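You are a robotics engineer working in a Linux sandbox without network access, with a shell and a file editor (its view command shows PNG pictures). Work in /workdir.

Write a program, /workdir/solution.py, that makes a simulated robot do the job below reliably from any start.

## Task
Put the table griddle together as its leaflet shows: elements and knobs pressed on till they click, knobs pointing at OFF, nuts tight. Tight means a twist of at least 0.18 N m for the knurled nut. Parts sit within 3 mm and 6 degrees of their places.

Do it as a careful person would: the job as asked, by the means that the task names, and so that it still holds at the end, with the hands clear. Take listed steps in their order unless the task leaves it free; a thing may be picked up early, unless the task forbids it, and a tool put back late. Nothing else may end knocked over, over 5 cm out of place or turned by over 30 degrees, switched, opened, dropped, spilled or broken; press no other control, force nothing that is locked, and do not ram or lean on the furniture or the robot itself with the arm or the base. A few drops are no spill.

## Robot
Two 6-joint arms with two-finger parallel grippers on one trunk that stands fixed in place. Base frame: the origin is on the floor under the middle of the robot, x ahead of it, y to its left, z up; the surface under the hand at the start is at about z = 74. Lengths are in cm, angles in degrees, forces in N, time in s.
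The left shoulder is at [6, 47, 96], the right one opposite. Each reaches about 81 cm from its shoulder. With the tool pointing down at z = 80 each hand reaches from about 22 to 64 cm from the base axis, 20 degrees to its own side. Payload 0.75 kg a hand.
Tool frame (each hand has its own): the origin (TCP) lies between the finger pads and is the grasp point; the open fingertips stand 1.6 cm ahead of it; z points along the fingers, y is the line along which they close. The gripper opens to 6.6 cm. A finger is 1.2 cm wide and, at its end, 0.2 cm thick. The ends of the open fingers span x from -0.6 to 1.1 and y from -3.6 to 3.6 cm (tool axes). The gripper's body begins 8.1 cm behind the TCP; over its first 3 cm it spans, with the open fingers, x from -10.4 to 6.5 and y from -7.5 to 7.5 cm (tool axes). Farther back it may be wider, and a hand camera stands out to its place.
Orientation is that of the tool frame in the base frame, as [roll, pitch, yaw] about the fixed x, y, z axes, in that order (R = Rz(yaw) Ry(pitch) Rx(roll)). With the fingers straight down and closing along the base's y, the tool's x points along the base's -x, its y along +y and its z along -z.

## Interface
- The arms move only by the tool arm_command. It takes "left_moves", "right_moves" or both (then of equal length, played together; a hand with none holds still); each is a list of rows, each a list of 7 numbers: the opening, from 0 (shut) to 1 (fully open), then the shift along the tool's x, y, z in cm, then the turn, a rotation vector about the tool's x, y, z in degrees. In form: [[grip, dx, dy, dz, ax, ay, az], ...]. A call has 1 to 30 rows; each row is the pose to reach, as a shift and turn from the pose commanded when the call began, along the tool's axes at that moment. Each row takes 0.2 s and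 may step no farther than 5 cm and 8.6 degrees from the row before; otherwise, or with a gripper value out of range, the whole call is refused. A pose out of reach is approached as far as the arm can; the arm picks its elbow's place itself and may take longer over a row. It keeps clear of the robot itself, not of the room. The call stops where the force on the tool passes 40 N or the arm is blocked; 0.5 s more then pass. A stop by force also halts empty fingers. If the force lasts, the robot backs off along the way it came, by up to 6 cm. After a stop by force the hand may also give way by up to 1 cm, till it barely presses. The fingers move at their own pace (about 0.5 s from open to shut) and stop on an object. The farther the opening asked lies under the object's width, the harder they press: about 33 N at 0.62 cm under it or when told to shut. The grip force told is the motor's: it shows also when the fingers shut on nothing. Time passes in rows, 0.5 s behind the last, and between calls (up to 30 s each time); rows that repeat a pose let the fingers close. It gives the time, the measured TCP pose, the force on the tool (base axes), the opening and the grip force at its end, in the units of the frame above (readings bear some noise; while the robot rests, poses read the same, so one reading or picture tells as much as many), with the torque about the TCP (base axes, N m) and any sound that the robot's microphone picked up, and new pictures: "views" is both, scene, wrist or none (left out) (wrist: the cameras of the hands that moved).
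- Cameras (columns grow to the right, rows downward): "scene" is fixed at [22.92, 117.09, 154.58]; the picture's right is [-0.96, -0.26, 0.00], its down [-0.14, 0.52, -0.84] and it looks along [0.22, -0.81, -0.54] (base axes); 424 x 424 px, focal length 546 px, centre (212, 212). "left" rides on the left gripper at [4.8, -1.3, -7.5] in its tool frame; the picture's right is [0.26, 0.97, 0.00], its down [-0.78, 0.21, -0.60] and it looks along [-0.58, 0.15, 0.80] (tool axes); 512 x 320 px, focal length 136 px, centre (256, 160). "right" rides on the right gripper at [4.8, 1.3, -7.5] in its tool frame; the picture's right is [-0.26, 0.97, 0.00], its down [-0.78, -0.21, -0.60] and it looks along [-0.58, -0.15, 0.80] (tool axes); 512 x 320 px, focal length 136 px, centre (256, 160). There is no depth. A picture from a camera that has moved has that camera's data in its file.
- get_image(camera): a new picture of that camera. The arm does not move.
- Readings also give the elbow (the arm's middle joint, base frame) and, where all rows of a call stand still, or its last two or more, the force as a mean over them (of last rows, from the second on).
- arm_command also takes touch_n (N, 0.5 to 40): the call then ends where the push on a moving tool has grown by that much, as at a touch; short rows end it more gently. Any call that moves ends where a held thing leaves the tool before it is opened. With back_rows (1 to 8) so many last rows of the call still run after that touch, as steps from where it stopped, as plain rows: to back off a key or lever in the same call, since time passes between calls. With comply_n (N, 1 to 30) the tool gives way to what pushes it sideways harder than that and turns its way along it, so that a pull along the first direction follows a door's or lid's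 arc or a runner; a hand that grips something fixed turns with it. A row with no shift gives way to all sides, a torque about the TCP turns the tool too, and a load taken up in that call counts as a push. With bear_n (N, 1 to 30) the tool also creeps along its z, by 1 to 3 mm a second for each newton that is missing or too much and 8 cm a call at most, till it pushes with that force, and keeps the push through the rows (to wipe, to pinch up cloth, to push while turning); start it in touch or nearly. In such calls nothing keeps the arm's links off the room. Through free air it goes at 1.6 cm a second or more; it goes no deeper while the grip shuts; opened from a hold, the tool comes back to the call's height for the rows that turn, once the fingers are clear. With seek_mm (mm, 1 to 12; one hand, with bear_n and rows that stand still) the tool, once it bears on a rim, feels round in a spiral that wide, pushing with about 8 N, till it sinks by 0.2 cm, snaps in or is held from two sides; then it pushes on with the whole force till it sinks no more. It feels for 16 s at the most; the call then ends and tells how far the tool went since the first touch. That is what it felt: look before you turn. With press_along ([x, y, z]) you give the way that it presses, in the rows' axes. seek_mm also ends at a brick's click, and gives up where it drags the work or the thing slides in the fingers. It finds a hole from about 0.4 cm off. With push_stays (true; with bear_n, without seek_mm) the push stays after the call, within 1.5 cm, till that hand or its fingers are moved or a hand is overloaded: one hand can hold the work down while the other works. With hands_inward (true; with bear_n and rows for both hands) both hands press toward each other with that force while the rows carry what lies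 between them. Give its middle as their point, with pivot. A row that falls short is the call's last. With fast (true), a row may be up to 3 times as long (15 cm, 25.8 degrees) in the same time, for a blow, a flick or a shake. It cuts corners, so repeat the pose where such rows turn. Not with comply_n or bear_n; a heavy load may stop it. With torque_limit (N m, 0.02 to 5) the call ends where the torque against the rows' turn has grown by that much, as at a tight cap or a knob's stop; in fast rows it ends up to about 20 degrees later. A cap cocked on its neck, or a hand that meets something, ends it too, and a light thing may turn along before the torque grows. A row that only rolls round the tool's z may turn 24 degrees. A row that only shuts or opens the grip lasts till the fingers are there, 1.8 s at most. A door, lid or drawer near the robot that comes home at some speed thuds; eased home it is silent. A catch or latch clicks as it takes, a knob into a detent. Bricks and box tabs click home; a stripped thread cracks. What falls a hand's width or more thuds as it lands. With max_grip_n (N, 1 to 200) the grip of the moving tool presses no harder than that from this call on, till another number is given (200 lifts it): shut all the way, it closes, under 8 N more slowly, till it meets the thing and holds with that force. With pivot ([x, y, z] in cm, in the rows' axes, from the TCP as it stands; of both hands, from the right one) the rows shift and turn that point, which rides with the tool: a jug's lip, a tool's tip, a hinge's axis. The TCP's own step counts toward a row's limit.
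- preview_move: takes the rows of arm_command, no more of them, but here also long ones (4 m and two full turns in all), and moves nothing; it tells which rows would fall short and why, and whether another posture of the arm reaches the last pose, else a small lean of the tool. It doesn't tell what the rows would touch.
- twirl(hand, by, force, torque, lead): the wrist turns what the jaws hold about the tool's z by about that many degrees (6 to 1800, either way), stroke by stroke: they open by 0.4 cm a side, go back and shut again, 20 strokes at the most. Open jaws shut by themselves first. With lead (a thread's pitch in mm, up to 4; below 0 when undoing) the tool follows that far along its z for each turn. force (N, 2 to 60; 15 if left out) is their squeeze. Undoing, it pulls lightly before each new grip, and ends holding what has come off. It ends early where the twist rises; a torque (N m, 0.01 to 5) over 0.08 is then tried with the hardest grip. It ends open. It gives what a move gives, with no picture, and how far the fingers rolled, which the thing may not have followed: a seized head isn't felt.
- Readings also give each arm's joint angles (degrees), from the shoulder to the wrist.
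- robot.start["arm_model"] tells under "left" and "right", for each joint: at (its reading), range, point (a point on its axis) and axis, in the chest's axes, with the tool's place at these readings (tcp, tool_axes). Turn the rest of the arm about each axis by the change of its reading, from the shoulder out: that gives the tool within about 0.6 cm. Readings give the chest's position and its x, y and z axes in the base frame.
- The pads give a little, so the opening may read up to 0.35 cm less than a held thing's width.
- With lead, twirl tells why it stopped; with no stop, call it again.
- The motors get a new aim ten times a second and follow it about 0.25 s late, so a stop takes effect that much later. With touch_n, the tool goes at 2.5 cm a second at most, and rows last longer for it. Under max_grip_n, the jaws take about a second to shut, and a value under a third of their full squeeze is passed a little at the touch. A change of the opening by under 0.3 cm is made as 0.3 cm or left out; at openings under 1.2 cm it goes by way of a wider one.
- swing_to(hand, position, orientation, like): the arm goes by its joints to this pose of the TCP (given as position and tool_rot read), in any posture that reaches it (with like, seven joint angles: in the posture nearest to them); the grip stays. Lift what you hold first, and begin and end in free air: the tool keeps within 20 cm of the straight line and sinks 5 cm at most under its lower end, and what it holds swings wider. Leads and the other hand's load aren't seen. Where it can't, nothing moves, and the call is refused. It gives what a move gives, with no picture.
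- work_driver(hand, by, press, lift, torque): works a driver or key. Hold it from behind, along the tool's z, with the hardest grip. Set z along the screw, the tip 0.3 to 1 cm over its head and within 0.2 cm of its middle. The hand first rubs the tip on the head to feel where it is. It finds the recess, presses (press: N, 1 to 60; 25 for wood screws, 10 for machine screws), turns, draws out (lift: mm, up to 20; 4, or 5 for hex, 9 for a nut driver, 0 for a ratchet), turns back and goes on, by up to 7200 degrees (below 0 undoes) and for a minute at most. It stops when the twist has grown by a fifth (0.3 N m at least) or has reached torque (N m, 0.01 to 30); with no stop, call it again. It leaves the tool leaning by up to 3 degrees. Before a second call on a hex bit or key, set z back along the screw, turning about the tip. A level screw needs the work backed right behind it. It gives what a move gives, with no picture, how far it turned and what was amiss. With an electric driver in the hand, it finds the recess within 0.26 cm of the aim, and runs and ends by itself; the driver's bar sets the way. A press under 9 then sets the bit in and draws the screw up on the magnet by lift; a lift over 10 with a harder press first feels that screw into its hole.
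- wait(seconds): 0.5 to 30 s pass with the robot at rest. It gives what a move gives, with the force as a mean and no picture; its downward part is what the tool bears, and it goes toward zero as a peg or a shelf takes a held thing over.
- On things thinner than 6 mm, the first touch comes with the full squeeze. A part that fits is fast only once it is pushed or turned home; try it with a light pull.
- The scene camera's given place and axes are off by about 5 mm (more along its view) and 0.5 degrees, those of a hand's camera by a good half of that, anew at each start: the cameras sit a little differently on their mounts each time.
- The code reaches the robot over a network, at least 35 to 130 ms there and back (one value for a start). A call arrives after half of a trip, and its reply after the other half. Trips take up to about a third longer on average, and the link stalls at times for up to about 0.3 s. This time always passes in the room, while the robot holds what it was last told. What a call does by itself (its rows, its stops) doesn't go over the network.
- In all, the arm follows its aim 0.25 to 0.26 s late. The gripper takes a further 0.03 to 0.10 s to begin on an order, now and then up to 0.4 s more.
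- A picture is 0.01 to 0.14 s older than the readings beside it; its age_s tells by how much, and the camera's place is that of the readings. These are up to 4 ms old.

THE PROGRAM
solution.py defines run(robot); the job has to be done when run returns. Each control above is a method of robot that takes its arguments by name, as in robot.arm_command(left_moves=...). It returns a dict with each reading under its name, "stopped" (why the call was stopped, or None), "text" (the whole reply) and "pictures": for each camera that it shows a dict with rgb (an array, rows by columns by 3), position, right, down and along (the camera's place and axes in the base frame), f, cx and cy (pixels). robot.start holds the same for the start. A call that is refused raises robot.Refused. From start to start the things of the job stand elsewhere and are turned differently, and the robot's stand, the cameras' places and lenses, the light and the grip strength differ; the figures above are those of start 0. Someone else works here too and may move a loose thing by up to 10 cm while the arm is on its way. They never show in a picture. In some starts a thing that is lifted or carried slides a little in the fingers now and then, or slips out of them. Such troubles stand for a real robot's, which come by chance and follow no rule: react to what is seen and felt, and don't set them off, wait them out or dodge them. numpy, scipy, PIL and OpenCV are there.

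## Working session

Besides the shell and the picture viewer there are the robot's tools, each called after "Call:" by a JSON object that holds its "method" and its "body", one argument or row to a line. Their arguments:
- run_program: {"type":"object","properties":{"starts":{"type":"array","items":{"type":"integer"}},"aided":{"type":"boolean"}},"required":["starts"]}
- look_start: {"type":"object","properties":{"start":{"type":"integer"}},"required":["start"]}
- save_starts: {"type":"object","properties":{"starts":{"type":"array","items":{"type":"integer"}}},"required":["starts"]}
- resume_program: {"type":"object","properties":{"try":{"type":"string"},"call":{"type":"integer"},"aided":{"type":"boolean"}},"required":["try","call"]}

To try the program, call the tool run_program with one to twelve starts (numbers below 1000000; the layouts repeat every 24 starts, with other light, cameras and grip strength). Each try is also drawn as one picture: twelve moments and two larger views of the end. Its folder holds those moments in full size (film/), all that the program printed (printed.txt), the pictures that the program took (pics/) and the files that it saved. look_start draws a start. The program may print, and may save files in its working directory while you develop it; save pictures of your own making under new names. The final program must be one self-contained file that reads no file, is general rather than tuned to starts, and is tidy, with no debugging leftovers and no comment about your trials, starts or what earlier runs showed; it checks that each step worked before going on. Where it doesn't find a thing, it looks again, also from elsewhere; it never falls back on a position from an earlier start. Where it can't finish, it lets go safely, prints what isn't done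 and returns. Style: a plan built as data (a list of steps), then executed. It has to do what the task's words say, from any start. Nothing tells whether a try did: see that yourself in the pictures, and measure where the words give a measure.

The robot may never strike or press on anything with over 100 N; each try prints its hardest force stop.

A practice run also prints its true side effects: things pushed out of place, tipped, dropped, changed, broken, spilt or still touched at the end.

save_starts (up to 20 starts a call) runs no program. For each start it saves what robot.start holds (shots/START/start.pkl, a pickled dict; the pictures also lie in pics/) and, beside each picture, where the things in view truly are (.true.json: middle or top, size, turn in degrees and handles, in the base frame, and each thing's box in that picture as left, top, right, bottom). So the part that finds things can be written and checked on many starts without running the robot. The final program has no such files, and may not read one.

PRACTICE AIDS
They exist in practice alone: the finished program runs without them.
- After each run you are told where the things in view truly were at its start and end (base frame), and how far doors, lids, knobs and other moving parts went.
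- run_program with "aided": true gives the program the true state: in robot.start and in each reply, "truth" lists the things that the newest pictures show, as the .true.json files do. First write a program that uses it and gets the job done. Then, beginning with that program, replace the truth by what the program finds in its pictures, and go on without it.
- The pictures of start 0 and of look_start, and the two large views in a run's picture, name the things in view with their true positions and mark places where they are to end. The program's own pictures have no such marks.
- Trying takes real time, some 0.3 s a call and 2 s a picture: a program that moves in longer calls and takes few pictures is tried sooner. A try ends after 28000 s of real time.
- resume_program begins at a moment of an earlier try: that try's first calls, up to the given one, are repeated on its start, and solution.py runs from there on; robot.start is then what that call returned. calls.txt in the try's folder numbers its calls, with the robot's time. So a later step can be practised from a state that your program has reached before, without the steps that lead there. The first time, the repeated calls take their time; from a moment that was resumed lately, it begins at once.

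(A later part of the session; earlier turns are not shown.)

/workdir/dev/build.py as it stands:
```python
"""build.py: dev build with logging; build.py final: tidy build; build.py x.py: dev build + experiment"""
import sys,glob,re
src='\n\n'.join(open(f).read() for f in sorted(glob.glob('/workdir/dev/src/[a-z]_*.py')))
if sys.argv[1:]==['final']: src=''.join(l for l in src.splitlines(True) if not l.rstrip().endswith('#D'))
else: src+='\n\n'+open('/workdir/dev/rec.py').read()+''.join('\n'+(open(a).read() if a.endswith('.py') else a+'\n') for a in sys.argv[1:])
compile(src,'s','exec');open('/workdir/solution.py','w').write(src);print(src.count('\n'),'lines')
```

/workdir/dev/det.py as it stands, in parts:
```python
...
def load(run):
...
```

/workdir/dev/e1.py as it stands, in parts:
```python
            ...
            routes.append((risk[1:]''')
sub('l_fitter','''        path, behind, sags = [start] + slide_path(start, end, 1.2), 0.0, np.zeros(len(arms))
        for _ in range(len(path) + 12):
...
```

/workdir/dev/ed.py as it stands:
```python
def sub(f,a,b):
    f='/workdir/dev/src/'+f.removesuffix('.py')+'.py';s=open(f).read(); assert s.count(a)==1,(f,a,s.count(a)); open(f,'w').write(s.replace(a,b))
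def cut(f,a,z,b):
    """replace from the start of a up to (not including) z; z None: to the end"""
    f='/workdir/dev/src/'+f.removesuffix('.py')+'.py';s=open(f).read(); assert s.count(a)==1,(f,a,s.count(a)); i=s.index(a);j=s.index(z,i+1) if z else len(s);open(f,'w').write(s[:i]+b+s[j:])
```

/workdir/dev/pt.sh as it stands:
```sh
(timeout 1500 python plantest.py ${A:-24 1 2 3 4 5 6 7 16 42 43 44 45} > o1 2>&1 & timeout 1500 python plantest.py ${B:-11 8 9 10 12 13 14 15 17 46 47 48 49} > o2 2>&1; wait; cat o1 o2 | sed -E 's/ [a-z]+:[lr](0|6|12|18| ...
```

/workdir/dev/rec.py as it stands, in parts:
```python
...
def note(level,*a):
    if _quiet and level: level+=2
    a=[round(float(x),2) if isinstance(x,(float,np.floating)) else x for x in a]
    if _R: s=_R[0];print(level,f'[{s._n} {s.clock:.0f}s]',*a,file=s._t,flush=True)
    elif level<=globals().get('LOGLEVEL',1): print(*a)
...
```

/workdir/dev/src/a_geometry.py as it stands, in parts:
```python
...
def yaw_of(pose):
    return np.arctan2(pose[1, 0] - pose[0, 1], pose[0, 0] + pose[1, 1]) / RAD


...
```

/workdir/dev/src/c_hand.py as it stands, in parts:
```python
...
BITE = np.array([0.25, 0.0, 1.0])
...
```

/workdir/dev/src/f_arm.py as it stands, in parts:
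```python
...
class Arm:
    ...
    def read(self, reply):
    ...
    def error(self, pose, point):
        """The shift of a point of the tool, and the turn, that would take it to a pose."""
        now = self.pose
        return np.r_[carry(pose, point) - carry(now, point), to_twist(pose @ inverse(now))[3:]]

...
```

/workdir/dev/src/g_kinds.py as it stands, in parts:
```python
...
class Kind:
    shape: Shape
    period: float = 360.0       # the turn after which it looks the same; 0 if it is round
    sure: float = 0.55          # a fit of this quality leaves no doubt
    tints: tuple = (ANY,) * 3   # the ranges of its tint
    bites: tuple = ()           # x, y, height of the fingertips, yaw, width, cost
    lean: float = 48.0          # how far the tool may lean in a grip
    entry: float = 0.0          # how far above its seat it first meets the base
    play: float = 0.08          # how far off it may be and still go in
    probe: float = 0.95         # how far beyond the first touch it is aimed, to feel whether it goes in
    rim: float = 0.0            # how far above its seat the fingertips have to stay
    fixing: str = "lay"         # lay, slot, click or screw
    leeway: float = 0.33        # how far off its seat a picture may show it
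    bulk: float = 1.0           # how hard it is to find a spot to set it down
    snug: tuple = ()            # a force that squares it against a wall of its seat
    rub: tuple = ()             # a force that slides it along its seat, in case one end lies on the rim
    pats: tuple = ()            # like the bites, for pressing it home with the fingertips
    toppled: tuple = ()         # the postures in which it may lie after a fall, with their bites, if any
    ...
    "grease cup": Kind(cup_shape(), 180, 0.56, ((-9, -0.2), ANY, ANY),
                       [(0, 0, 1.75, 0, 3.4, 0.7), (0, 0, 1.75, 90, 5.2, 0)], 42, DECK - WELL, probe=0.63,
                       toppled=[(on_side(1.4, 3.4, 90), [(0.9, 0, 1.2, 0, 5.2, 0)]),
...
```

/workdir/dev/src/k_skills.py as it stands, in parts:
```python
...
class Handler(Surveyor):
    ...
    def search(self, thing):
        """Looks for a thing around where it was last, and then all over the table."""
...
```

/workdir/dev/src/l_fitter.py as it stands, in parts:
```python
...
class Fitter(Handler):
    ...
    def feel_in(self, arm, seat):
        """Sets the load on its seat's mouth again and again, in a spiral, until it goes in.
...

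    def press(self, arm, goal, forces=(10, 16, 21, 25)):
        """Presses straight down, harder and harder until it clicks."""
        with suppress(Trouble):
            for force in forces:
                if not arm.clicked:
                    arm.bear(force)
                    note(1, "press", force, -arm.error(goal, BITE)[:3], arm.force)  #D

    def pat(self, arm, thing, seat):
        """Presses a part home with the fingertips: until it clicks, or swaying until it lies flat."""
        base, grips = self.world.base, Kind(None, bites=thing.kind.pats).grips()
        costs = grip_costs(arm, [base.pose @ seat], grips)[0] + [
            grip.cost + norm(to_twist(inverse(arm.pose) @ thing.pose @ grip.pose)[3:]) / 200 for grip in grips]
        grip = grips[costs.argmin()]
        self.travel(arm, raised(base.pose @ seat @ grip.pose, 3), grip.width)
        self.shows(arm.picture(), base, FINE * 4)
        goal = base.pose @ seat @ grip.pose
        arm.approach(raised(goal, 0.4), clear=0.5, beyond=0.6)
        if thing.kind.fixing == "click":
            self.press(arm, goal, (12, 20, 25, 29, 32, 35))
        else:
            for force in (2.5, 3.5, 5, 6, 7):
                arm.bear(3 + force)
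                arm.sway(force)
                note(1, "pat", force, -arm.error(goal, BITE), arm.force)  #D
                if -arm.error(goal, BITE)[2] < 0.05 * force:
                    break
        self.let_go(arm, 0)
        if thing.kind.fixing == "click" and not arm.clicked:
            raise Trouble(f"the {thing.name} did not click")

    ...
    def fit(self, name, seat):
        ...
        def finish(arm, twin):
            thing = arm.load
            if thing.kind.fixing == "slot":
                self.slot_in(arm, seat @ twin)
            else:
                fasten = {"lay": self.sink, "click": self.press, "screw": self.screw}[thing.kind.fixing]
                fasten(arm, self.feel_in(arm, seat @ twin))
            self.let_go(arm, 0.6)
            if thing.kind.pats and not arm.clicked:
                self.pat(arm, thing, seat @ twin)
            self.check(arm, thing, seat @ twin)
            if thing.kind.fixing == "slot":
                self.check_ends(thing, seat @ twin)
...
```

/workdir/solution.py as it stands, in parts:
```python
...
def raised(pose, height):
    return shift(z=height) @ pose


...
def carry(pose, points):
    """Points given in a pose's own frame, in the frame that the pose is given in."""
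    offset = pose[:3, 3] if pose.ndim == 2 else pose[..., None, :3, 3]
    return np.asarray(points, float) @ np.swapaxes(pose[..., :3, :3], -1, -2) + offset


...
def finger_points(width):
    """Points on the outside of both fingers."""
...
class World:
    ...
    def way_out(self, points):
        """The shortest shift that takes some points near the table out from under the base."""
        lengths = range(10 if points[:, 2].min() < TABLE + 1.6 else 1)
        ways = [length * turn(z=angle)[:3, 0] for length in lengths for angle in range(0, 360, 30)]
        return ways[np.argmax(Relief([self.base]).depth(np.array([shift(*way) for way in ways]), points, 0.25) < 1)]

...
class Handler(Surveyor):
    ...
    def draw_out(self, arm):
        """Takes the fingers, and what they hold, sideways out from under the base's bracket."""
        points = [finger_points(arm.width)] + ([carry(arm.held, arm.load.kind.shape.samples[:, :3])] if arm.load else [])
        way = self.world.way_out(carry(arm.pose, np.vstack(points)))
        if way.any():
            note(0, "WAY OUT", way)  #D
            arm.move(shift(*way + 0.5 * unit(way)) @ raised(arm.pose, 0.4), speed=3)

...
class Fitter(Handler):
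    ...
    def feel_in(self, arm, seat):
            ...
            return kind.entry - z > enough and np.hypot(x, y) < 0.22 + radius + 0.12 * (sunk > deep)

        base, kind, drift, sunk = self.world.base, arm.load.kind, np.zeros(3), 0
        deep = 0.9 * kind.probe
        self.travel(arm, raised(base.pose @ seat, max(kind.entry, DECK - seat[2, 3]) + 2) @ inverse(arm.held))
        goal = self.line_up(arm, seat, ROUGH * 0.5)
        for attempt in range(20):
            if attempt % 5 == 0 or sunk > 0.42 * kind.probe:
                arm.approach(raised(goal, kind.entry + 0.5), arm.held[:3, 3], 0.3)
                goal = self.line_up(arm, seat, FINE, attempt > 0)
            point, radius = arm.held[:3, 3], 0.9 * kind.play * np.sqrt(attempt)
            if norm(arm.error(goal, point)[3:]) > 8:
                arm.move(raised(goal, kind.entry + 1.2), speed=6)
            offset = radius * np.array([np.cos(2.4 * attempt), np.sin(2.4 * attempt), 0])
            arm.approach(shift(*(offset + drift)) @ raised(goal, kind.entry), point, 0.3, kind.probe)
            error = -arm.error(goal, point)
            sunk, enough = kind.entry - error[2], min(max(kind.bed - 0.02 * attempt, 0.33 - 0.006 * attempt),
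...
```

View /workdir/v/a.png

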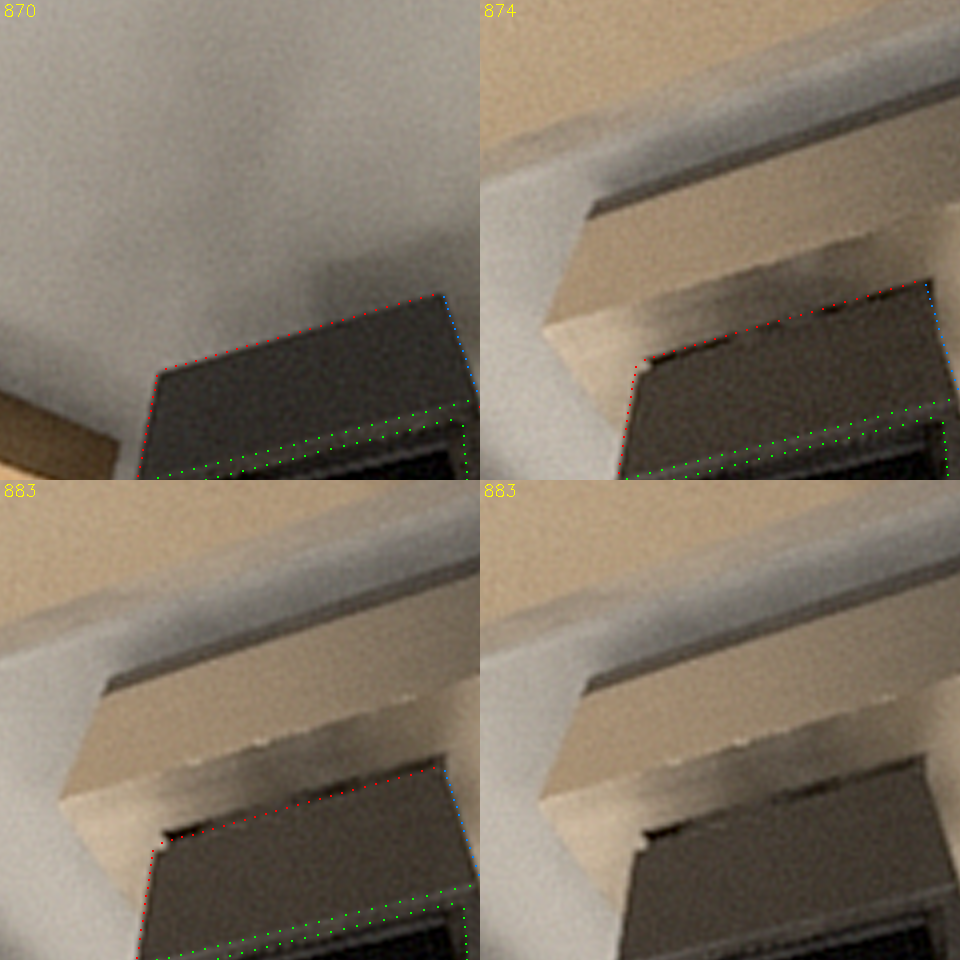

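```bash
cd /workdir/dev; cat > st3.py <<'EOF'
import glob,re,sys,collections
import numpy as np
R=collections.defaultdict(list)
for d in sorted(glob.glob('../runs/0[34][0-9]_start*')):
    if int(d[8:11])<int(sys.argv[1]): continue
    try: L=open(d+'/log.txt').read().splitlines()
    except: continue
    kind=None
    for i,l in enumerate(L):
        m=re.search(r'\] pick (.*?) (left|right) .*lean (\S+).*opening (\S+)',l)
        if m: kind=m[1];lean=m[3];op=m[4];ms=[];rec=None
        m=re.search(r'measure %s q (\S+) share \S+ surprise (\S+) \[(.*?)\]'%kind,l)
        if m: ms.append((float(m[1]),float(m[2]),np.array(m[3].split(),float)))
        m=re.search(r'peck (\d+) offset',l)
        if m and m[1]=='0' and len(ms)>2:
            rec=[d[8:11]+'/'+d[17:],lean,op,ms[-3:],0];R[kind].append(rec)
        if m and rec: rec[4]+=1
for k,v in R.items():
    hi=np.array([np.hypot(*(r[3][1][2]-r[3][0][2])[:2]) for r in v]);lo=np.array([np.hypot(*(r[3][2][2]-r[3][0][2])[:2]) for r in v]);n=np.array([r[4] for r in v])
    print(k,len(v),'high',np.percentile(hi,[50,90,97]).round(2),'low',np.percentile(lo,[50,90,97]).round(2),'pecks',n.mean().round(1),'if low>.09',(lo>.09).sum(),n[lo>.09].mean().round(1) if (lo>.09).any() else '')
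for r in R['grease cup']:
    if r[4]>2 or r[3][2][1]>1.2: print(r[0],r[1],r[2],r[4],' | '.join('%.2f %.1f %+.2f %+.2f %+.1f %+.1f'%(q,s,*t[[0,1,3,4]]) for q,s,t in r[3]).replace('0.','.'))
EOF
python st3.py 36
```

```text
heating element 112 high [0.01 0.02 0.05] low [0.01 0.02 0.07] pecks 1.4 if low>.09 0 
flat plate 52 high [0.05 0.14 0.18] low [0.04 0.23 0.29] pecks 2.6 if low>.09 13 2.2
lock pin 103 high [0.04 0.1  0.15] low [0.04 0.11 0.14] pecks 1.5 if low>.09 17 1.8
side handle 99 high [0.01 0.04 0.05] low [0.01 0.04 0.07] pecks 1.2 if low>.09 0 
knurled nut 96 high [0.03 0.06 0.07] low [0.03 0.07 0.1 ] pecks 1.2 if low>.09 6 1.0
grease cup 53 high [0.01 0.04 0.08] low [0.03 0.12 0.19] pecks 3.1 if low>.09 8 6.2
knob 133 high [0.01 0.04 0.09] low [0.01 0.04 0.09] pecks 1.4 if low>.09 4 1.5
ceramic rest 110 high [0.04 0.08 0.1 ] low [0.04 0.1  0.13] pecks 1.3 if low>.09 13 1.2
ribbed plate 56 high [0.03 0.12 0.15] low [0.03 0.06 0.09] pecks 2.6 if low>.09 3 2.3
037/10 24.0 4.7 2 .82 1.9 +.02 -.02 -.9 -.3 | .82 1.9 +.01 -.02 -.7 -.1 | .87 1.9 +.00 -.01 -.6 +.2
037/13 24.0 6.5 9 .66 .8 +.03 -.05 -.4 -.3 | .58 1.0 +.04 -.01 +.7 -.4 | .59 1.4 +.03 -.09 -1.1 +.0
037/13 24.0 6.5 1 .63 1.4 -.04 -.01 +.9 +.5 | .88 2.1 -.01 -.06 -.1 +.0 | .89 1.8 -.01 -.01 +.8 +.0
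038/74 0.0 6.5 1 .81 .6 +.03 +.04 +.0 -.2 | .75 .5 +.02 +.03 -.1 -.1 | .59 1.9 +.02 -.15 -3.2 -.2
038/78 6.0 6.5 4 .78 .5 -.01 +.01 -.2 -.2 | .59 1.6 -.00 +.12 +1.9 -.5 | .65 1.2 +.00 +.01 +.1 -.7
038/81 12.0 4.7 14 .75 .7 +.05 -.01 +.1 -.7 | .70 .9 +.04 -.01 +.3 -.4 | .72 1.1 +.01 -.00 +.5 -.2
038/81 6.0 6.5 1 .74 1.6 -.03 -.09 -2.0 +.6 | .70 1.6 -.05 -.09 -1.9 +.7 | .70 1.3 -.03 -.07 -1.6 +.4
039/84 12.0 6.5 3 .81 .7 +.01 -.01 +.1 -.1 | .64 1.5 +.04 -.00 +.6 +.1 | .64 2.2 +.03 -.16 -3.8 -.1
039/85 6.0 6.5 1 .85 .5 +.01 -.03 -.1 +.1 | .73 4.5 -.02 -.13 -2.2 +.5 | .70 4.5 -.01 -.15 -2.7 +.5
040/91 30.0 4.7 6 .76 1.1 +.08 +.02 -.2 -.0 | .82 1.0 +.09 +.02 -.0 -.3 | .79 1.1 +.09 +.02 -.1 -.2
040/92 6.0 6.5 6 .75 1.6 -.01 -.15 -2.4 +.1 | .69 1.7 -.01 -.16 -2.5 +.0 | .63 3.4 +.06 +.03 +2.0 -.9
040/94 6.0 6.5 4 .79 .7 +.03 +.01 -.1 -.3 | .71 .5 +.03 -.00 -.3 -.2 | .71 .6 +.03 -.01 -.5 -.0
040/94 24.0 6.5 1 .71 1.0 -.02 +.02 +.5 +.3 | .91 1.6 -.01 -.01 -.1 +.1 | .91 1.4 -.00 +.03 +.6 -.1
040/95 6.0 6.5 6 .79 .7 +.02 +.07 +.0 -.1 | .75 .8 +.01 +.05 -.4 -.1 | .72 .8 -.00 +.04 -.5 +.2
040/97 18.0 6.5 17 .67 1.0 -.05 -.02 -.3 +.5 | .67 .9 -.05 -.02 +.0 +.3 | .62 .8 -.04 +.01 +.1 +.3
043/105 6.0 6.5 4 .79 .8 +.03 +.03 -.1 +.0 | .67 .7 +.03 +.01 -.3 +.0 | .64 1.0 -.01 -.01 -.5 +.5
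043/106 30.0 4.7 6 .80 .5 -.01 -.02 +.0 +.1 | .82 .5 -.02 -.02 +.0 +.3 | .78 .5 -.01 -.02 -.1 +.3
043/108 6.0 6.5 9 .80 .4 +.01 -.01 +.1 +.0 | .69 .5 +.01 -.02 -.1 +.1 | .58 1.4 +.01 -.11 -2.0 +.1
046/114 18.0 6.5 14 .72 .6 +.04 +.01 -.1 -.2 | .62 .8 +.03 -.01 -.6 -.1 | .51 1.9 -.01 -.09 -2.4 +.3
046/115 30.0 4.7 3 .78 .8 +.05 +.01 -.1 +.4 | .81 .9 +.06 +.02 -.0 +.2 | .78 .8 +.06 +.01 +.0 +.1
046/116 6.0 6.5 1 .84 .6 -.00 +.04 +.0 -.2 | .79 .6 -.00 +.05 -.0 -.2 | .72 1.4 +.02 +.11 +1.2 -.6
046/117 12.0 6.5 1 .78 1.9 +.01 +.20 +.3 -.0 | .69 1.8 +.01 +.19 +.4 +.0 | .68 1.8 +.02 +.18 +.1 -.1
046/124 0.0 6.5 2 .75 .6 +.02 -.04 +.1 -.1 | .72 .6 +.01 -.07 -.5 -.0 | .63 2.3 -.06 -.18 -2.0 +.9
047/114 18.0 6.5 14 .71 .7 +.03 +.03 -.1 -.2 | .63 .6 +.03 +.03 +.2 -.1 | .59 2.7 -.05 -.17 -3.3 +.9
```

```bash
cd /workdir/dev; cat > e.py <<'EOF'
from ed import *
sub('g_kinds','''    probe: float = 0.95 ''','''    hover: float = 0.5          # from how far above that it is lined up; lower down, its outline merges with the seat's
    probe: float = 0.95 ''')
sub('g_kinds','probe=0.63,','hover=2.0, probe=0.63,')
sub('l_fitter','raised(goal, kind.entry + 0.5), arm.held','raised(goal, kind.entry + kind.hover), arm.held')
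sub('k_skills','''        points = [finger_points(arm.width)] + ([carry(arm.held, arm.load.kind.shape.samples[:, :3])] if arm.load else [])
        way = self.world.way_out(carry(arm.pose, np.vstack(points)))
''','''        load = [carry(arm.held, arm.load.kind.shape.samples[:, :3])] if arm.load else []
        way = self.world.way_out(carry(arm.pose, np.vstack([finger_points(arm.width)] + load)))
''')
EOF
python e.py; sed -n 36,52p src/g_kinds.py; python build.py final; sed -n 1,460p ../solution.py
```

```text
    sure: float = 0.55          # a fit of this quality leaves no doubt
    tints: tuple = (ANY,) * 3   # the ranges of its tint
    bites: tuple = ()           # x, y, height of the fingertips, yaw, width, cost
    lean: float = 48.0          # how far the tool may lean in a grip
    entry: float = 0.0          # how far above its seat it first meets the base
    play: float = 0.08          # how far off it may be and still go in
    hover: float = 0.5          # from how far above that it is lined up; lower down, its outline merges with the seat's
    probe: float = 0.95         # how far beyond the first touch it is aimed, to feel whether it goes in
    rim: float = 0.0            # how far above its seat the fingertips have to stay
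    fixing: str = "lay"         # lay, slot, click or screw
    leeway: float = 0.33        # how far off its seat a picture may show it
    bulk: float = 1.0           # how hard it is to find a spot to set it down
    snug: tuple = ()            # a force that squares it against a wall of its seat
    rub: tuple = ()             # a force that slides it along its seat, in case one end lies on the rim
    pats: tuple = ()            # like the bites, for pressing it home with the fingertips
    toppled: tuple = ()         # the postures in which it may lie after a fall, with their bites, if any

2958 lines
import heapq
import itertools
import re
from contextlib import suppress
from copy import deepcopy
from dataclasses import dataclass, field
from functools import cache, lru_cache

import cv2
import numpy as np
from scipy.spatial import cKDTree
from scipy.spatial.transform import Rotation

cv2.setNumThreads(1)

# --------------------------------------------------------------------------------------
# Geometry. Poses are 4x4 matrices, lengths are in cm and angles in degrees.
# --------------------------------------------------------------------------------------

RAD = np.pi / 180
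UP, LEVEL = np.array([0.0, 0.0, 1.0]), np.array([1.0, 1.0, 0.0])


def unit(v):
    v = np.asarray(v, float)
    return v / (np.linalg.norm(v, axis=-1, keepdims=True) + 1e-12)


def norm(v):
    return float(np.linalg.norm(v))


def wrap(angle, period=360.0):
    return (angle + period / 2) % period - period / 2


def shift(x=0.0, y=0.0, z=0.0):
    pose = np.eye(4)
    pose[:3, 3] = x, y, z
    return pose


def turn(x=0.0, y=0.0, z=0.0):
    """The pose that turns by a rotation vector."""
    pose = np.eye(4)
    pose[:3, :3] = cv2.Rodrigues(np.array([x, y, z], float) * RAD)[0]
    return pose


def flat_pose(x, y, z, yaw):
    return shift(x, y, z) @ turn(z=yaw)


def raised(pose, height):
    return shift(z=height) @ pose


def inverse(pose):
    out = np.eye(4)
    out[:3, :3] = pose[:3, :3].T
    out[:3, 3] = -pose[:3, :3].T @ pose[:3, 3]
    return out


def from_twist(twist):
    """The pose for a shift and a rotation vector, given as six numbers."""
    pose = turn(*twist[3:])
    pose[:3, 3] = twist[:3]
    return pose


def to_twist(pose):
    return np.r_[pose[:3, 3], Rotation.from_matrix(pose[:3, :3]).as_rotvec(degrees=True)]


def carry(pose, points):
    """Points given in a pose's own frame, in the frame that the pose is given in."""
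    offset = pose[:3, 3] if pose.ndim == 2 else pose[..., None, :3, 3]
    return np.asarray(points, float) @ np.swapaxes(pose[..., :3, :3], -1, -2) + offset


def yaw_of(pose):
    return np.arctan2(pose[1, 0] - pose[0, 1], pose[0, 0] + pose[1, 1]) / RAD


def tilt_of(pose):
    return np.arccos(np.clip(pose[2, 2], -1, 1)) / RAD


def adjoint(pose):
    """Maps a small twist in a pose's own frame to the frame that the pose is given in."""
    rot, out = pose[:3, :3], np.zeros((6, 6))
    out[:3, :3] = out[3:, 3:] = rot
    out[:3, 3:] = np.cross(pose[:3, 3], rot.T).T * RAD
    return out


def spread(*sigmas):
    return np.diag(np.square(np.array(sigmas, float)))


def moved_spread(pose, covariance):
    """The covariance of a twist in a pose's own frame, in the frame that it is given in."""
    mapping = adjoint(pose)
    return mapping @ covariance @ mapping.T


# --------------------------------------------------------------------------------------
# Shapes: the edges that a thing shows in a picture, and the solids that hide them.
# --------------------------------------------------------------------------------------

DARK, EITHER, BRIGHT, LIT = -1, 0, 1, 2  # lit is bright, except in the shade


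class Shape:
    """Edge samples and solids. An edge's tone says how its inner (left) side looks."""

    def __init__(self, tone=EITHER, step=0.25):
        self.tone, self.step = tone, step
        self.samples = np.zeros((0, 9))
        self.boxes = np.zeros((0, 2, 3))
        self.cylinders = []
        self.clearance = 0.12  # by how much the sight of an edge has to miss other things

    def add(self, points, tangents, tone, weight, radius=0.0):
        rest = np.tile([radius, tone, weight], (len(points), 1))
        tangents = np.broadcast_to(unit(tangents), points.shape)
        self.samples = np.vstack([self.samples, np.hstack([points, tangents, rest])])

    def line(self, a, b, tone=EITHER, weight=1.0, radius=0.0):
        a, b = np.array(a, float), np.array(b, float)
        count = max(1, int(norm(b - a) / self.step + 0.27))
        along = (np.arange(count)[:, None] + 0.8) / (count + 0.6)
        self.add(a + along * (b - a), b - a, tone, weight, radius)

    def rect(self, x0, x1, y0, y1, z, tone=EITHER, weight=1.0):
        corners = [(x0, y0, z), (x1, y0, z), (x1, y1, z), (x0, y1, z)]
        for k in range(4):
            self.line(corners[k - 1], corners[k], tone, weight)

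    def ring(self, x, y, z, radius, tone=EITHER, weight=1.0):
        count = max(10, int(2 * np.pi * radius / self.step))
        angle = np.arange(count) * 2 * np.pi / count
        cos, sin = np.cos(angle), np.sin(angle)
        points = np.c_[x + radius * cos, y + radius * sin, np.full(count, z)]
        self.add(points, np.c_[-sin, cos, 0 * cos], tone, weight)

    def tube(self, a, b, radius, tone=EITHER, weight=1.0):
        self.line(a, b, tone, weight, radius)
        self.line(b, a, tone, weight, radius)

    def solid(self, x0, x1, y0, y1, z0, z1):
        box = np.sort([[x0, y0, z0], [x1, y1, z1]], axis=0)
        self.boxes = np.concatenate([self.boxes, box[None]])

    def box(self, x0, x1, y0, y1, z0, z1, foot=0.5):
        self.solid(x0, x1, y0, y1, z0, z1)
        self.rect(x0, x1, y0, y1, z1)
        if foot:
            self.rect(x0, x1, y0, y1, z0, weight=foot)
        for x, y in itertools.product((x0, x1), (y0, y1)):
            self.line((x, y, z0), (x, y, z1))

    def cylinder(self, x, y, radius, z0, z1, tone=EITHER, weight=1.0, foot=0.5, chamfer=0.0):
        self.cylinders.append((x, y, radius, z0, z1 - chamfer))
        if chamfer:
            self.cylinders.append((x, y, radius - chamfer, z0, z1))
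        self.ring(x, y, z1, radius - chamfer, weight=weight)
        if foot:
            self.ring(x, y, z0, radius, tone, weight * foot)
        self.tube((x, y, z0), (x, y, z1 - chamfer), radius, tone, weight)

    def hulls(self):
        """The corners of each solid."""
        circle = np.exp(np.arange(12) * 1j * np.pi / 6)
        return ([np.array(list(itertools.product(*box.T))) for box in self.boxes]
                + [np.array([(x + radius * c.real, y + radius * c.imag, z)
                             for c in circle for z in heights])
                   for x, y, radius, *heights in self.cylinders])

    def hides(self, eye, points, margin=-0.015, reach=1.0):
        """Whether the solids, grown by a margin, cut the sight lines from eye to points."""
        rays = (points - eye + 1e-7).astype(np.float32)
        hidden = np.zeros(len(points), bool)
        if len(self.boxes):
            low = (self.boxes[:, 0] - margin - eye).astype(np.float32)
            high = (self.boxes[:, 1] + margin - eye).astype(np.float32)
            enter, leave = np.float32(0), np.float32(reach)
            for k in range(3):
                a, b = low[:, k, None] / rays[:, k], high[:, k, None] / rays[:, k]
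                enter = np.maximum(enter, np.minimum(a, b))
                leave = np.minimum(leave, np.maximum(a, b))
            hidden |= (enter < leave).any(axis=0)
        for x, y, radius, z0, z1 in self.cylinders:
            start = eye[:2] - (x, y)
            length = (rays[:, :2] ** 2).sum(axis=1) + 1e-9
            middle = -(rays[:, :2] @ start) / length
            half = middle ** 2 - (start @ start - (radius + margin) ** 2) / length
            half = np.sqrt(np.maximum(half, 0))
            a, b = (z0 - margin - eye[2]) / rays[:, 2], (z1 + margin - eye[2]) / rays[:, 2]
            enter = np.maximum(np.maximum(middle - half, np.minimum(a, b)), 0)
            hidden |= enter < np.minimum(np.minimum(middle + half, np.maximum(a, b)), reach)
        return hidden

    def seen_from(self, eye, shaded=False):
        """Points, tangents, tones and weights of the edges in sight."""
        points, tangents = self.samples[:, :3], self.samples[:, 3:6]
        radii, tones, weights = self.samples[:, 6:].T
        left = unit(np.cross(eye - points, tangents))
        points = points - left * radii[:, None]
        keep = ~self.hides(eye, points)
        points, tangents, left = points[keep], tangents[keep], left[keep]
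        tones, weights = np.where(tones == LIT, not shaded, tones)[keep], weights[keep]
        if self.tone == EITHER:
            return points, tangents, tones, weights
        side = (self.hides(eye, points + 0.07 * left, 0, 9).astype(int)
                - self.hides(eye, points - 0.07 * left, 0, 9))
        crease = (side == 0) & (tones == EITHER)
        tones = np.where(tones == EITHER, side * (EITHER if shaded else self.tone), tones)
        return points, tangents, tones, np.where(crease, 0.5, 1.0) * weights


# --------------------------------------------------------------------------------------
# The gripper's own shape, in the tool frame.
# --------------------------------------------------------------------------------------

TIP, OPEN, EMPTY = 1.55, 6.6, 0.08
BITE = np.array([0.25, 0.0, 1.0])
TIPS = np.array([(-0.4, 0, TIP), (0.9, 0, TIP)])
DOWN = turn(y=180)
BODY_POINTS = np.array([(x, y, z + min(x + 4, 0) / 5) for x in np.linspace(-10.9, 6.5, 11)
                        for y in np.linspace(-7.5, 7.5, 10) for z in (-8.1, -12.0)
                        if (abs(x) < 4 or abs(y) < 3) and (z > -9 or not -10 < x < 6)])


def on_finger(side, width, points):
    """Tool frame points from (x, distance behind the finger's inner face, z)."""
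    x, depth, z = np.array(points, float).T
    return np.c_[x, side * (width / 2 + 0.162 - 0.1 * z + depth), z]


@lru_cache(100)
def finger_points(width):
    """Points on the outside of both fingers."""
    points = []
    for back in (0, 0.5, 1.0, 1.6, 2.3, 3.1, 4.0, 5.2, 6.7):
        depth = np.interp(back, (0, 1, 2, 3, 4.5, 7), (0.2, 0.55, 0.9, 1.2, 1.75, 2.9))
        low, high = min(-0.07 - 0.36 * back, -0.6), 3.0 if back > 6 else 0.9 + 0.2 * back
        points += [(x, 0, TIP - back) for x in (low, high)]
        points += [(x, depth, TIP - back) for x in np.linspace(low, high, 3 if back < 2 else 5)]
    return np.vstack([on_finger(side, width, points) for side in (-1, 1)])


def finger_shape(width, sides=(-1, 1)):
    """The finger edges that the hand's camera sees; of the given sides, the inner face too."""
    shape = Shape(step=0.2)
    for side in (-1, 1):
        edges = [((0.95, 0.289, 1.3), (1.81, 1.71, -2.95), DARK, 1)]
        if side in sides:
            edges += [((-2.59, 0, -5.45), (-0.07, 0, TIP), DARK, 1),
                      ((-0.07, 0, TIP), (0.8, 0, TIP), DARK, 2),
                      ((0.286, 0, -0.224), (-1.873, 0, -6.25), EITHER, 1),
                      ((0.286, 0, -0.224), (1.24, 0, -4.95), EITHER, 1)]
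        for a, b, tone, weight in edges:
            shape.line(*on_finger(side, width, (a, b)[::-side]), tone, weight)
    return shape


FINGER_HULLS = (
    [(-0.07, 0, TIP), (0.9, 0, TIP), (0.9, 0.22, TIP), (-2.8, 0, -6), (2.4, 0, -6),
     (2.43, 2.73, -6), (-2.0, 2.73, -6)],
    [(x, depth, z) for depth in (0, 2.9) for x, z in
     ((1.95, -3.7), (2.8, -4.7), (3.0, -5.2), (2.9, -6.0), (2.7, -9), (-2, -9), (-2.6, -5.5))])


def finger_mask(picture, mount, width):
    """The pixels that the fingers cover."""
    mask = np.zeros(picture.covered.shape, np.uint8)
    for side, hull in itertools.product((-1, 1), FINGER_HULLS):
        pixels = picture.project(carry(inverse(mount), on_finger(side, width, hull)))
        cv2.fillConvexPoly(mask, cv2.convexHull(pixels.astype(np.int32)), 1)
    return cv2.dilate(mask, np.ones((5, 5), np.uint8)) > 0


def finger_fit(picture, mount, width, sigma):
    """Fits the tool's pose in its camera's frame to the fingers in the picture."""
    sides = (-1, 1) if width > 5 else (-np.sign(mount[1, 3]),)
    doubt = moved_spread(mount, spread(0.2, 0.2, 0.45, 0.2, 0.2, 0.2)) * sigma ** 2
    return locate(picture, finger_shape(width, sides), inverse(mount), doubt)


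# --------------------------------------------------------------------------------------
# The griddle's parts. Each has its origin under its middle; the base's y runs to its rear.
# --------------------------------------------------------------------------------------

TABLE = 74.0
DECK, LEDGE, WELL, BRACKET, GROOVE, SOCKET, FLOOR = 5.8, 5.2, 4.4, 4.4, 4.4, 3.4, 2.25
BAY, MIDDLE, STUD = 6.305, 2.05, 16.0
CORNERS = [(x, y, 0) for x in (-14.1, 14.1) for y in (-9.85, 9.85)]
SPINDLES = ((2.1, -7.55), (-3.7, -7.55), (-9.5, -7.55))


def base_shape():
    shape = Shape(step=0.3)
    shape.clearance = -0.02  # its rims show right beside the parts
    shape.rect(-14.1, 14.1, -9.85, 9.85, DECK)
    shape.rect(-14.1, 14.1, -9.85, 9.85, 1.6, BRIGHT)
    shape.rect(-12.6, 12.6, -4.255, 8.35, DECK)
    shape.rect(-12.6, 12.6, -3.65, 6.745, FLOOR, weight=0.5)
    shape.rect(-12.58, 12.58, 8.93, 9.28, DECK, DARK)
    shape.rect(7.31, 12.67, -8.845, -5.245, DECK)
    shape.rect(7.31, 12.67, -8.845, -5.245, WELL, weight=0.5)
    for solid in ((-14.1, 14.1, -9.85, 9.85, 1.6, FLOOR), (-14.1, 14.1, -9.85, -4.255, 1.6, WELL),
                  (-14.1, 7.31, -9.85, -4.255, 1.6, DECK), (6, 14.1, -9.85, -8.845, 1.6, DECK),
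                  (6, 14.1, -5.245, -4.255, 1.6, DECK), (12.67, 14.1, -9.85, -4.255, 1.6, DECK),
                  (-14.1, 14.1, 8.35, 9.85, 1.6, DECK), (-14.1, 14.1, 6.745, 9.85, 1.6, LEDGE),
                  (-14.1, 14.1, -4.8, -3.65, 1.6, LEDGE), (-0.107, 0.107, -4.255, 8.35, 1.6, 5.74)):
        shape.solid(*solid)
    for y in (-3.65, 6.745):
        shape.line((-12.6, y, LEDGE), (12.6, y, LEDGE))
    for side in (-1, 1):
        bay = side * BAY
        shape.solid(side * 12.6, side * 14.1, -5.0, 9.85, 1.6, DECK)
        shape.line((side * 0.107, -4.255, 5.74), (side * 0.107, 8.35, 5.74))
        shape.rect(*sorted((side * 13.17, side * 13.54)), -4.02, 8.12, DECK, DARK)
        shape.rect(bay - 3.65, bay + 3.65, -2.5, -0.68, 2.8, weight=0.3)
        shape.rect(bay - 3.83, bay + 3.83, -2.69, -0.49, 2.8, weight=0.3)
        shape.box(bay - 1.88, bay + 1.88, 4.06, 6.23, FLOOR, SOCKET)
        shape.rect(bay - 0.35, bay + 0.35, 7.2, 7.9, LEDGE, DARK, 2)
        for end in (-1, 1):
            shape.cylinder(bay + end * 0.9, 5.155, 0.23, SOCKET, 4.05, DARK, 0.6, 1)
            shape.cylinder(side * STUD, MIDDLE + end * 3.2, 0.29, BRACKET, 5.1, weight=0.5)
        shape.cylinder(side * STUD, MIDDLE, 0.3, BRACKET, 6.9, weight=0.5)
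        shape.solid(side * 14.1, side * 17.55, -2.7, 6.8, 4.1, BRACKET)
        shape.line((side * 17.55, -2.7, BRACKET), (side * 17.55, 6.8, BRACKET))
        for y in (-2.7, 6.8):
            shape.line((side * 14.1, y, BRACKET), (side * 17.55, y, BRACKET))
    for x, y in SPINDLES:
        shape.ring(x, y, 5.9, 0.915, DARK, 2)
        shape.rect(x - 0.13, x + 0.13, -5.7, -5.2, DECK, DARK)
        shape.cylinder(x, y, 0.3, DECK, 6.78, weight=0.5)
    return shape


def slab_shape(x, y, height, tone=EITHER, holes=(), hole_tone=EITHER, step=0.25):
    shape = Shape(tone, step)
    shape.box(-x, x, -y, y, 0, height, foot=1 if tone else 0.5)
    for hole in holes:
        shape.ring(0, hole, height, 0.345, hole_tone, 1.5)
    return shape


def plate_shape(ribbed):
    shape = slab_shape(6.145, 6.225, 0.58, DARK, (5.52,), step=0.3)
    shape.box(-1.68, 1.68, -5.98, -5.4, 0.58, 2.6)
    shape.clearance = -0.1  # on its seat it lies flush with the deck
    for x in np.arange(-4, 5) * 1.263 if ribbed else ():
        shape.tube((x, -4.2, 0.66), (x, 4.2, 0.66), 0.08, weight=0.1)
    return shape


def element_shape():
    """The origin is under the middle of the plug."""
    shape = slab_shape(1.8, 0.98, 1.47, DARK, step=0.3)
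    corners = np.array([(1.305, -0.98), (1.305, -2.016), (4.016, -2.016), (4.016, -8.043),
                        (1.406, -8.043), (1.406, -3.824), (0, -3.824)])
    path = [corners[0]]
    for a, b, c, radius in zip(corners, corners[1:], corners[2:], (0.54,) + 4 * (0.854,)):
        path += [b + radius * (unit(a - b) * (1 - np.sin(angle)) + unit(c - b) * (1 - np.cos(angle)))
                 for angle in np.linspace(0, np.pi / 2, 4)]
    for side in (-1, 1):
        shape.ring(side * 0.9, 0, 1.47, 0.274)
        for a, b in zip(path, path[1:] + [corners[-1]]):
            shape.tube((side * a[0], a[1], 0.317), (side * b[0], b[1], 0.317), 0.3, DARK, 0.6)
        for a, b in zip(corners, corners[1:]):
            grow = 0.2 - 0.6 * np.abs(unit(b - a))
            low, high = np.minimum(a, b) - grow, np.maximum(a, b) + grow
            shape.solid(side * low[0], side * high[0], low[1], high[1], 0.12, 0.52)
    return shape


def pin_shape():
    shape = Shape(step=0.15)
    shape.cylinder(0, 0, 0.78, 1.72, 3.15, foot=1, chamfer=0.12)
    shape.cylinder(0, 0, 0.27, 0.2, 1.72, weight=0.4)
    return shape


def nut_shape():
    shape = Shape(step=0.2)
    shape.cylinder(0, 0, 1.25, 0, 1.3)
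    shape.ring(0, 0, 1.3, 0.304, DARK, 2)
    return shape


def guard_shape(half):
    shape = Shape(step=0.3)
    shape.solid(-half, half, -0.13, 0.13, 0, 6.2)
    for side in (-1, 1):
        ends = np.array([(side * (half - 0.8), side * 0.135, 6.2),
                         (side * (0.8 - half), side * 0.135, 6.2)])
        shape.line(*ends, BRIGHT)
        shape.line(*(ends * (1, 1, 0)))
        for x in (-half, half):
            shape.line((x, side * 0.135, 0.3), (x, side * 0.135, 5.4))
    return shape


def cup_shape():
    shape = slab_shape(2.6, 1.7, 2.8, DARK, step=0.2)
    shape.rect(-2.34, 2.34, -1.44, 1.44, 2.8)
    return shape


def knob_shape():
    """The pointer lies along y."""
    shape = Shape(DARK, 0.2)
    shape.cylinder(0, 0, 1.7, 0, 0.9, foot=1)
    shape.box(-0.45, 0.45, -1.565, 1.565, 0.9, 2.33)
    shape.rect(-0.157, 0.157, 0.27, 1.47, 2.4, BRIGHT, 2)
    return shape


RACK_FLOOR = 0.6
RACK_SLOTS = (("long guard", 0.0, 1.6), ("short guard", -7.7, -1.6), ("short guard", 7.7, -1.6))


def rack_shape():
    """The wooden rack, with the top edges of the guards that stand in it."""
    shape = slab_shape(14.33, 2.98, 2.03, step=0.4)
    for name, x, y in RACK_SLOTS:
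        half = 11.7 if name == "long guard" else 5.2
        shape.tube((x - half, y, 6.75), (x + half, y, 6.75), 0.14, BRIGHT, 0.5)
    return shape


def leaflet_shape():
    """The stand that holds the leaflet; it leans back along x."""
    shape = Shape(step=1.0)
    corners = [(0, -21, 0), (15, -21, 26), (15, 21, 26), (0, 21, 0)]
    for k in range(4):
        shape.line(corners[k - 1], corners[k])
    for x in range(15):
        shape.solid(x + 0.1, 16, -20.9, 20.9, 0, (x + 1) * 26 / 15)
    return shape


def table_shape():
    """The table's front edge and left end, from the corner where they meet."""
    shape = Shape(step=1.0)
    shape.line((0, 0, 0), (0, -80, 0))
    shape.line((50, 0, 0), (0, 0, 0))
    return shape


# --------------------------------------------------------------------------------------
# Vision: fitting shapes to the edges in a picture.
# --------------------------------------------------------------------------------------

DIRECTIONS = 16
```

```bash
cd /workdir/dev; cat > lint.py <<'EOF'
import ast,builtins,re,collections,symtable
src=open('/workdir/solution.py').read();tree=ast.parse(src)
print('long',[(i+1,len(l)) for i,l in enumerate(src.split('\n')) if len(l)>120])
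loads=collections.Counter(n.id for n in ast.walk(tree) if isinstance(n,ast.Name) and isinstance(n.ctx,ast.Load))
attrs=collections.Counter(n.attr for n in ast.walk(tree) if isinstance(n,ast.Attribute) and isinstance(n.ctx,ast.Load))
top=symtable.symtable(src,'s','exec');G={s.get_name() for s in top.get_symbols() if s.is_assigned() or s.is_imported() or s.is_namespace()}
print('unused globals',[g for g in G if not loads[g]])
def walk(t):
    for s in t.get_symbols():
        n=s.get_name()
        if s.is_global() and n not in G and not hasattr(builtins,n): print('undefined',n,t.get_name())
    for c in t.get_children(): walk(c)
walk(top)
for c in ast.walk(tree):
    if isinstance(c,ast.ClassDef):
        for f in c.body:
            n=f.name if isinstance(f,ast.FunctionDef) else f.target.id if isinstance(f,ast.AnnAssign) else None
            if n and not n.startswith('__') and not attrs[n]: print('unused member',c.name,n)
    if isinstance(c,ast.FunctionDef):
        st={n.id for n in ast.walk(c) if isinstance(n,ast.Name) and isinstance(n.ctx,ast.Store)}|{a.arg for a in c.args.args}
        ld={n.id for n in ast.walk(c) if isinstance(n,ast.Name) and isinstance(n.ctx,ast.Load)}
        if st-ld-{'_','self'}: print('unused local',c.name,st-ld-{'_','self'})
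print('stored only',{n.attr for n in ast.walk(tree) if isinstance(n,ast.Attribute) and isinstance(n.ctx,ast.Store) and not attrs[n.attr]})
print([l.strip() for l in src.split('\n') if re.search(r'\b(note|keep|logfit|open|pickle|truth)\(|truth|#D|\bprint\(',l)])
EOF
python lint.py; cat src/m_plan.py; grep -n "#" ../solution.py | grep -v "# ---" | sed 's/^[0-9]*:.*# /# /' | cut -c1-130
```

```text
long []
unused globals ['run']
unused local work_poses {'cost'}
unused local press {'goal'}
unused local review {'point'}
stored only set()
['print("Trying again:", trouble)', 'print("Trying again:", trouble)', 'print(f"Stopped, because {trouble}. Not done:", "; ".join(step[0] for step in plan))']
# --------------------------------------------------------------------------------------
# The plan: the leaflet's steps in their order, each part with its seat in the base's frame.
# --------------------------------------------------------------------------------------


def make_plan(base):
    """The steps of the job. Between its stages the base may be drawn to where room has come free."""
    left, right = sides = np.sign(base.pose[1, 0]) * np.array([1, -1])
    stages = [
        [Seat("ceramic rest", shift(side * BAY, -1.59, FLOOR)) for side in sides]
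        + [Seat("heating element", shift(right * BAY, 5.155, SOCKET))],
        [Seat("heating element", shift(left * BAY, 5.155, SOCKET))],
        [Seat("ribbed plate", shift(-6.33, MIDDLE, LEDGE)), Seat("flat plate", shift(6.33, MIDDLE, LEDGE))]
        + [Seat("lock pin", shift(side * 6.32, 7.56, 4.1)) for side in sides]
        + [Seat("side handle", shift(side * STUD, MIDDLE, BRACKET)) for side in sides]
        + [Seat("knurled nut", shift(side * STUD, MIDDLE, DECK)) for side in sides]
        + [Seat("short guard", flat_pose(side * 13.355, MIDDLE, GROOVE, 90)) for side in sides]
        + [Seat("long guard", shift(0, 9.105, GROOVE)), Seat("grease cup", shift(9.99, -7.045, WELL))]
        + [Seat("knob", shift(x, y, 5.95)) for x, y in SPINDLES]]
    plan = []
    for k, seats in enumerate(stages):
        plan.append(("draw the base within reach", Fitter.draw_base, (stages[k:],)))
        plan += [(f"fit a {seat.name}", Fitter.fit, (seat.name, seat.pose)) for seat in seats]
    return plan + [("push the base back", Fitter.return_base, ()),
                   ("put the pin block back", Fitter.return_block, ())]


def run(robot):
    robot = Rec(robot)  #D
    if "RESUME" in globals(): Fitter.__init__ = Fitter.survey = lambda *a: None  #D
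    fitter = Fitter(robot)
    plan = [("the whole job", None, ())]
    fitter, done = resume(robot, RESUME) if "RESUME" in globals() else (fitter, 1)  #D
    try:
        fitter.survey()
        plan = make_plan(fitter.world.base)
        del plan[:done - 1]  #D
        while plan:
            checkpoint(fitter, 25 - len(plan))  #D
            if 25 - len(plan) == globals().get("LAST"): return  #D
            _, action, arguments = plan[0]
            action = bench_step(action)  #D
            action(fitter, *arguments)
            plan.pop(0)
        note(0, "== all done, cpu", _time.process_time())  #D
    except Exception as trouble:
        if not isinstance(trouble, Trouble): note(0, "STOPPED by a bug", _tb.format_exc())  #D
        print(f"Stopped, because {trouble}. Not done:", "; ".join(step[0] for step in plan))
        note(0, "STOPPED", trouble)  #D
        with suppress(Trouble, robot.Refused):
            fitter.empty_hands()
    for arm in fitter.arms:
        with suppress(Trouble, robot.Refused):
            if arm.load:
                fitter.let_go(arm)
            fitter.park(arm)
# Geometry. Poses are 4x4 matrices, lengths are in cm and angles in degrees.
# Shapes: the edges that a thing shows in a picture, and the solids that hide them.
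# lit is bright, except in the shade
# by how much the sight of an edge has to miss other things
# The gripper's own shape, in the tool frame.
# The griddle's parts. Each has its origin under its middle; the base's y runs to its rear.
# its rims show right beside the parts
# on its seat it lies flush with the deck
# Vision: fitting shapes to the edges in a picture.
# Kinematics. The joints are waist, shoulder, elbow, forearm roll, wrist and hand roll.
# The arms. Poses are where the tool truly is; aims are the joint angles it is told.
# N cm for each degree
# the waist's motor gives out a little beyond this many degrees
# Friction leaves each joint about this far from its aim after it moved up or down its range.
# The arm's weight adds a sag that grows as it reaches out.
# A call also ends where open fingers come off a thing that both have touched; that does no harm.
# The kinds of things: how each is recognised, gripped and fitted.
# how much wider than a thing the fingers open: as a rule, and where room is short
# the turn after which it looks the same; 0 if it is round
# a fit of this quality leaves no doubt
# the ranges of its tint
# x, y, height of the fingertips, yaw, width, cost
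# how far the tool may lean in a grip
# how far above its seat it first meets the base
# how far off it may be and still go in
# from how far above that it is lined up; lower down, its outline merges with the seat's
# how far beyond the first touch it is aimed, to feel whether it goes in
# how far above its seat the fingertips have to stay
# lay, slot, click or screw
# how far off its seat a picture may show it
# how hard it is to find a spot to set it down
# a force that squares it against a wall of its seat
# a force that slides it along its seat, in case one end lies on the rim
# like the bites, for pressing it home with the fingertips
# the postures in which it may lie after a fall, with their bites, if any
# What the table holds besides the base and the guards in their rack; one plate is ribbed.
# What is known about the table and the things on it.
# its pose in the base's frame, once it is fitted
# where it stood before it was moved out of the way
# how often it was seen off its seat
# How it is raised and tilted from standing on the table; None while that is not known.
# things that seemed to be there, until the fingers closed on nothing
# Choosing arms, grips and places. Costs are infinite where something can't be done.
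# Moving about and looking: calibrating the arms and finding the things.
# the opening at which the fingers hide least
# Shift of the target from the base's middle, distance, roll, lean outward and sideways.
# Handling the things.
# The plan: the leaflet's steps in their order, each part with its seat in the base's frame.
```

```bash
cd /workdir/dev; grep -n "def work_poses" -A32 src/i_planner.py; head -3 src/a_geometry.py
```

```text
202:def work_poses(arms, world, stages):
203-    """Where the base could stand for the first stage, and where for the last: the best first, no two alike."""
204-    facing = np.sign(world.base.pose[1, 0])
205-    poses = np.r_[[world.base.pose], stands(facing)]
206-    usable = np.r_[True, world.in_work_area(carry(poses[1:], CORNERS), 0.5).all(axis=1)]
207-    poses = poses[usable]
208-    costs, *earlier = (sum(seat.costs(arms, world, facing)[usable] for seat in seats) for seats in stages[::-1])
209-    last = costs.argmin()
210-    for slides, more in enumerate(earlier, 1):
211-        costs = more + np.minimum(costs, costs.min() + SLIDE_COST * slides)
212-    costs[1:] += SLIDE_COST
213-    waiting, given = [(costs[0], 0, [])], []
214-    for k in 1 + np.argsort(costs[1:]):
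215-        while waiting and waiting[0][0] <= costs[k]:
216-            cost, best, bulky = heapq.heappop(waiting)
217-            ends = carry(poses[best], CORNERS)
218-            if not any(bulky == other and np.abs(ends - there).max() < 4 for there, other in given):
219-                given.append((ends, bulky))
220-                note(1, "work pose", poses[best][:2, 3], yaw_of(poses[best]), cost, costs[best], costs.min(), costs[0])  #D
221-                yield poses[best], poses[last if stages[1:] else best]
222-        things = in_the_way(world, poses[k])
223-        heapq.heappush(waiting, (costs[k] + sum(0.6 * thing.kind.bulk ** 2 for thing in things), k,
224-                                 [thing for thing in things if thing.kind.bulk > 2]))
import heapq
import itertools
import re
```

```bash
cd /workdir/dev; cat > e.py <<'EOF'
from ed import *
sub('i_planner','cost, best, bulky = heapq','_, best, bulky = heapq')
sub('i_planner','yaw_of(poses[best]), cost, costs','yaw_of(poses[best]), _, costs')
sub('l_fitter','def press(self, arm, goal, forces=(10, 16, 21, 25)):','def press(self, arm, forces):')
sub('l_fitter','''note(1, "press", force, -arm.error(goal, BITE)[:3], arm.force)''','''note(1, "press", force, carry(arm.pose, BITE), arm.force)''')
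sub('l_fitter','self.press(arm, goal, (12,','self.press(arm, (12,')
sub('l_fitter','''            else:
                fasten = {"lay": self.sink, "click": self.press, "screw": self.screw}[thing.kind.fixing]
                fasten(arm, self.feel_in(arm, seat @ twin))
''','''            elif thing.kind.fixing == "click":
                self.feel_in(arm, seat @ twin)
                self.press(arm, (10, 16, 21, 25))
            else:
                fasten = self.screw if thing.kind.fixing == "screw" else self.sink
                fasten(arm, self.feel_in(arm, seat @ twin))
''')
sub('a_geometry','import heapq\n','''"""Puts the table griddle together in the order of its leaflet.

The things are found and measured by fitting edge models to the hand cameras' pictures. The job is a list of
steps (see make_plan): the base is drawn within reach, and each part is picked up, felt into its seat, fastened
and looked at before the next one. What has been moved or dropped is searched for and taken again.
"""
import heapq
''')
EOF
python e.py; python build.py final; python lint.py; python build.py; A="4" B="11" sh pt.sh
```

```text
2967 lines
long []
unused globals ['run']
unused local review {'point'}
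stored only set()
['print("Trying again:", trouble)', 'print("Trying again:", trouble)', 'print(f"Stopped, because {trouble}. Not done:", "; ".join(step[0] for step in plan))']
3107 lines
 1 4 (52,10,-92) cpu 27 picks 31 BASE2(39,3,-65) heati:r36 BASE2(34,-6,-90) knurl:l30->(37,-8^) BASE2(55,3,-80) 
 1 11 (58,6,-88) cpu 34 picks 33 BASE2(44,4,-110) BASE2(39,-9,-90) flat:l36 side:l36s->(41,-15^) knurl:l30->(46,15) knurl:l36->(39,-10^) greas:r30s->(40,-16^) BASE2(61,1,-76) 
```

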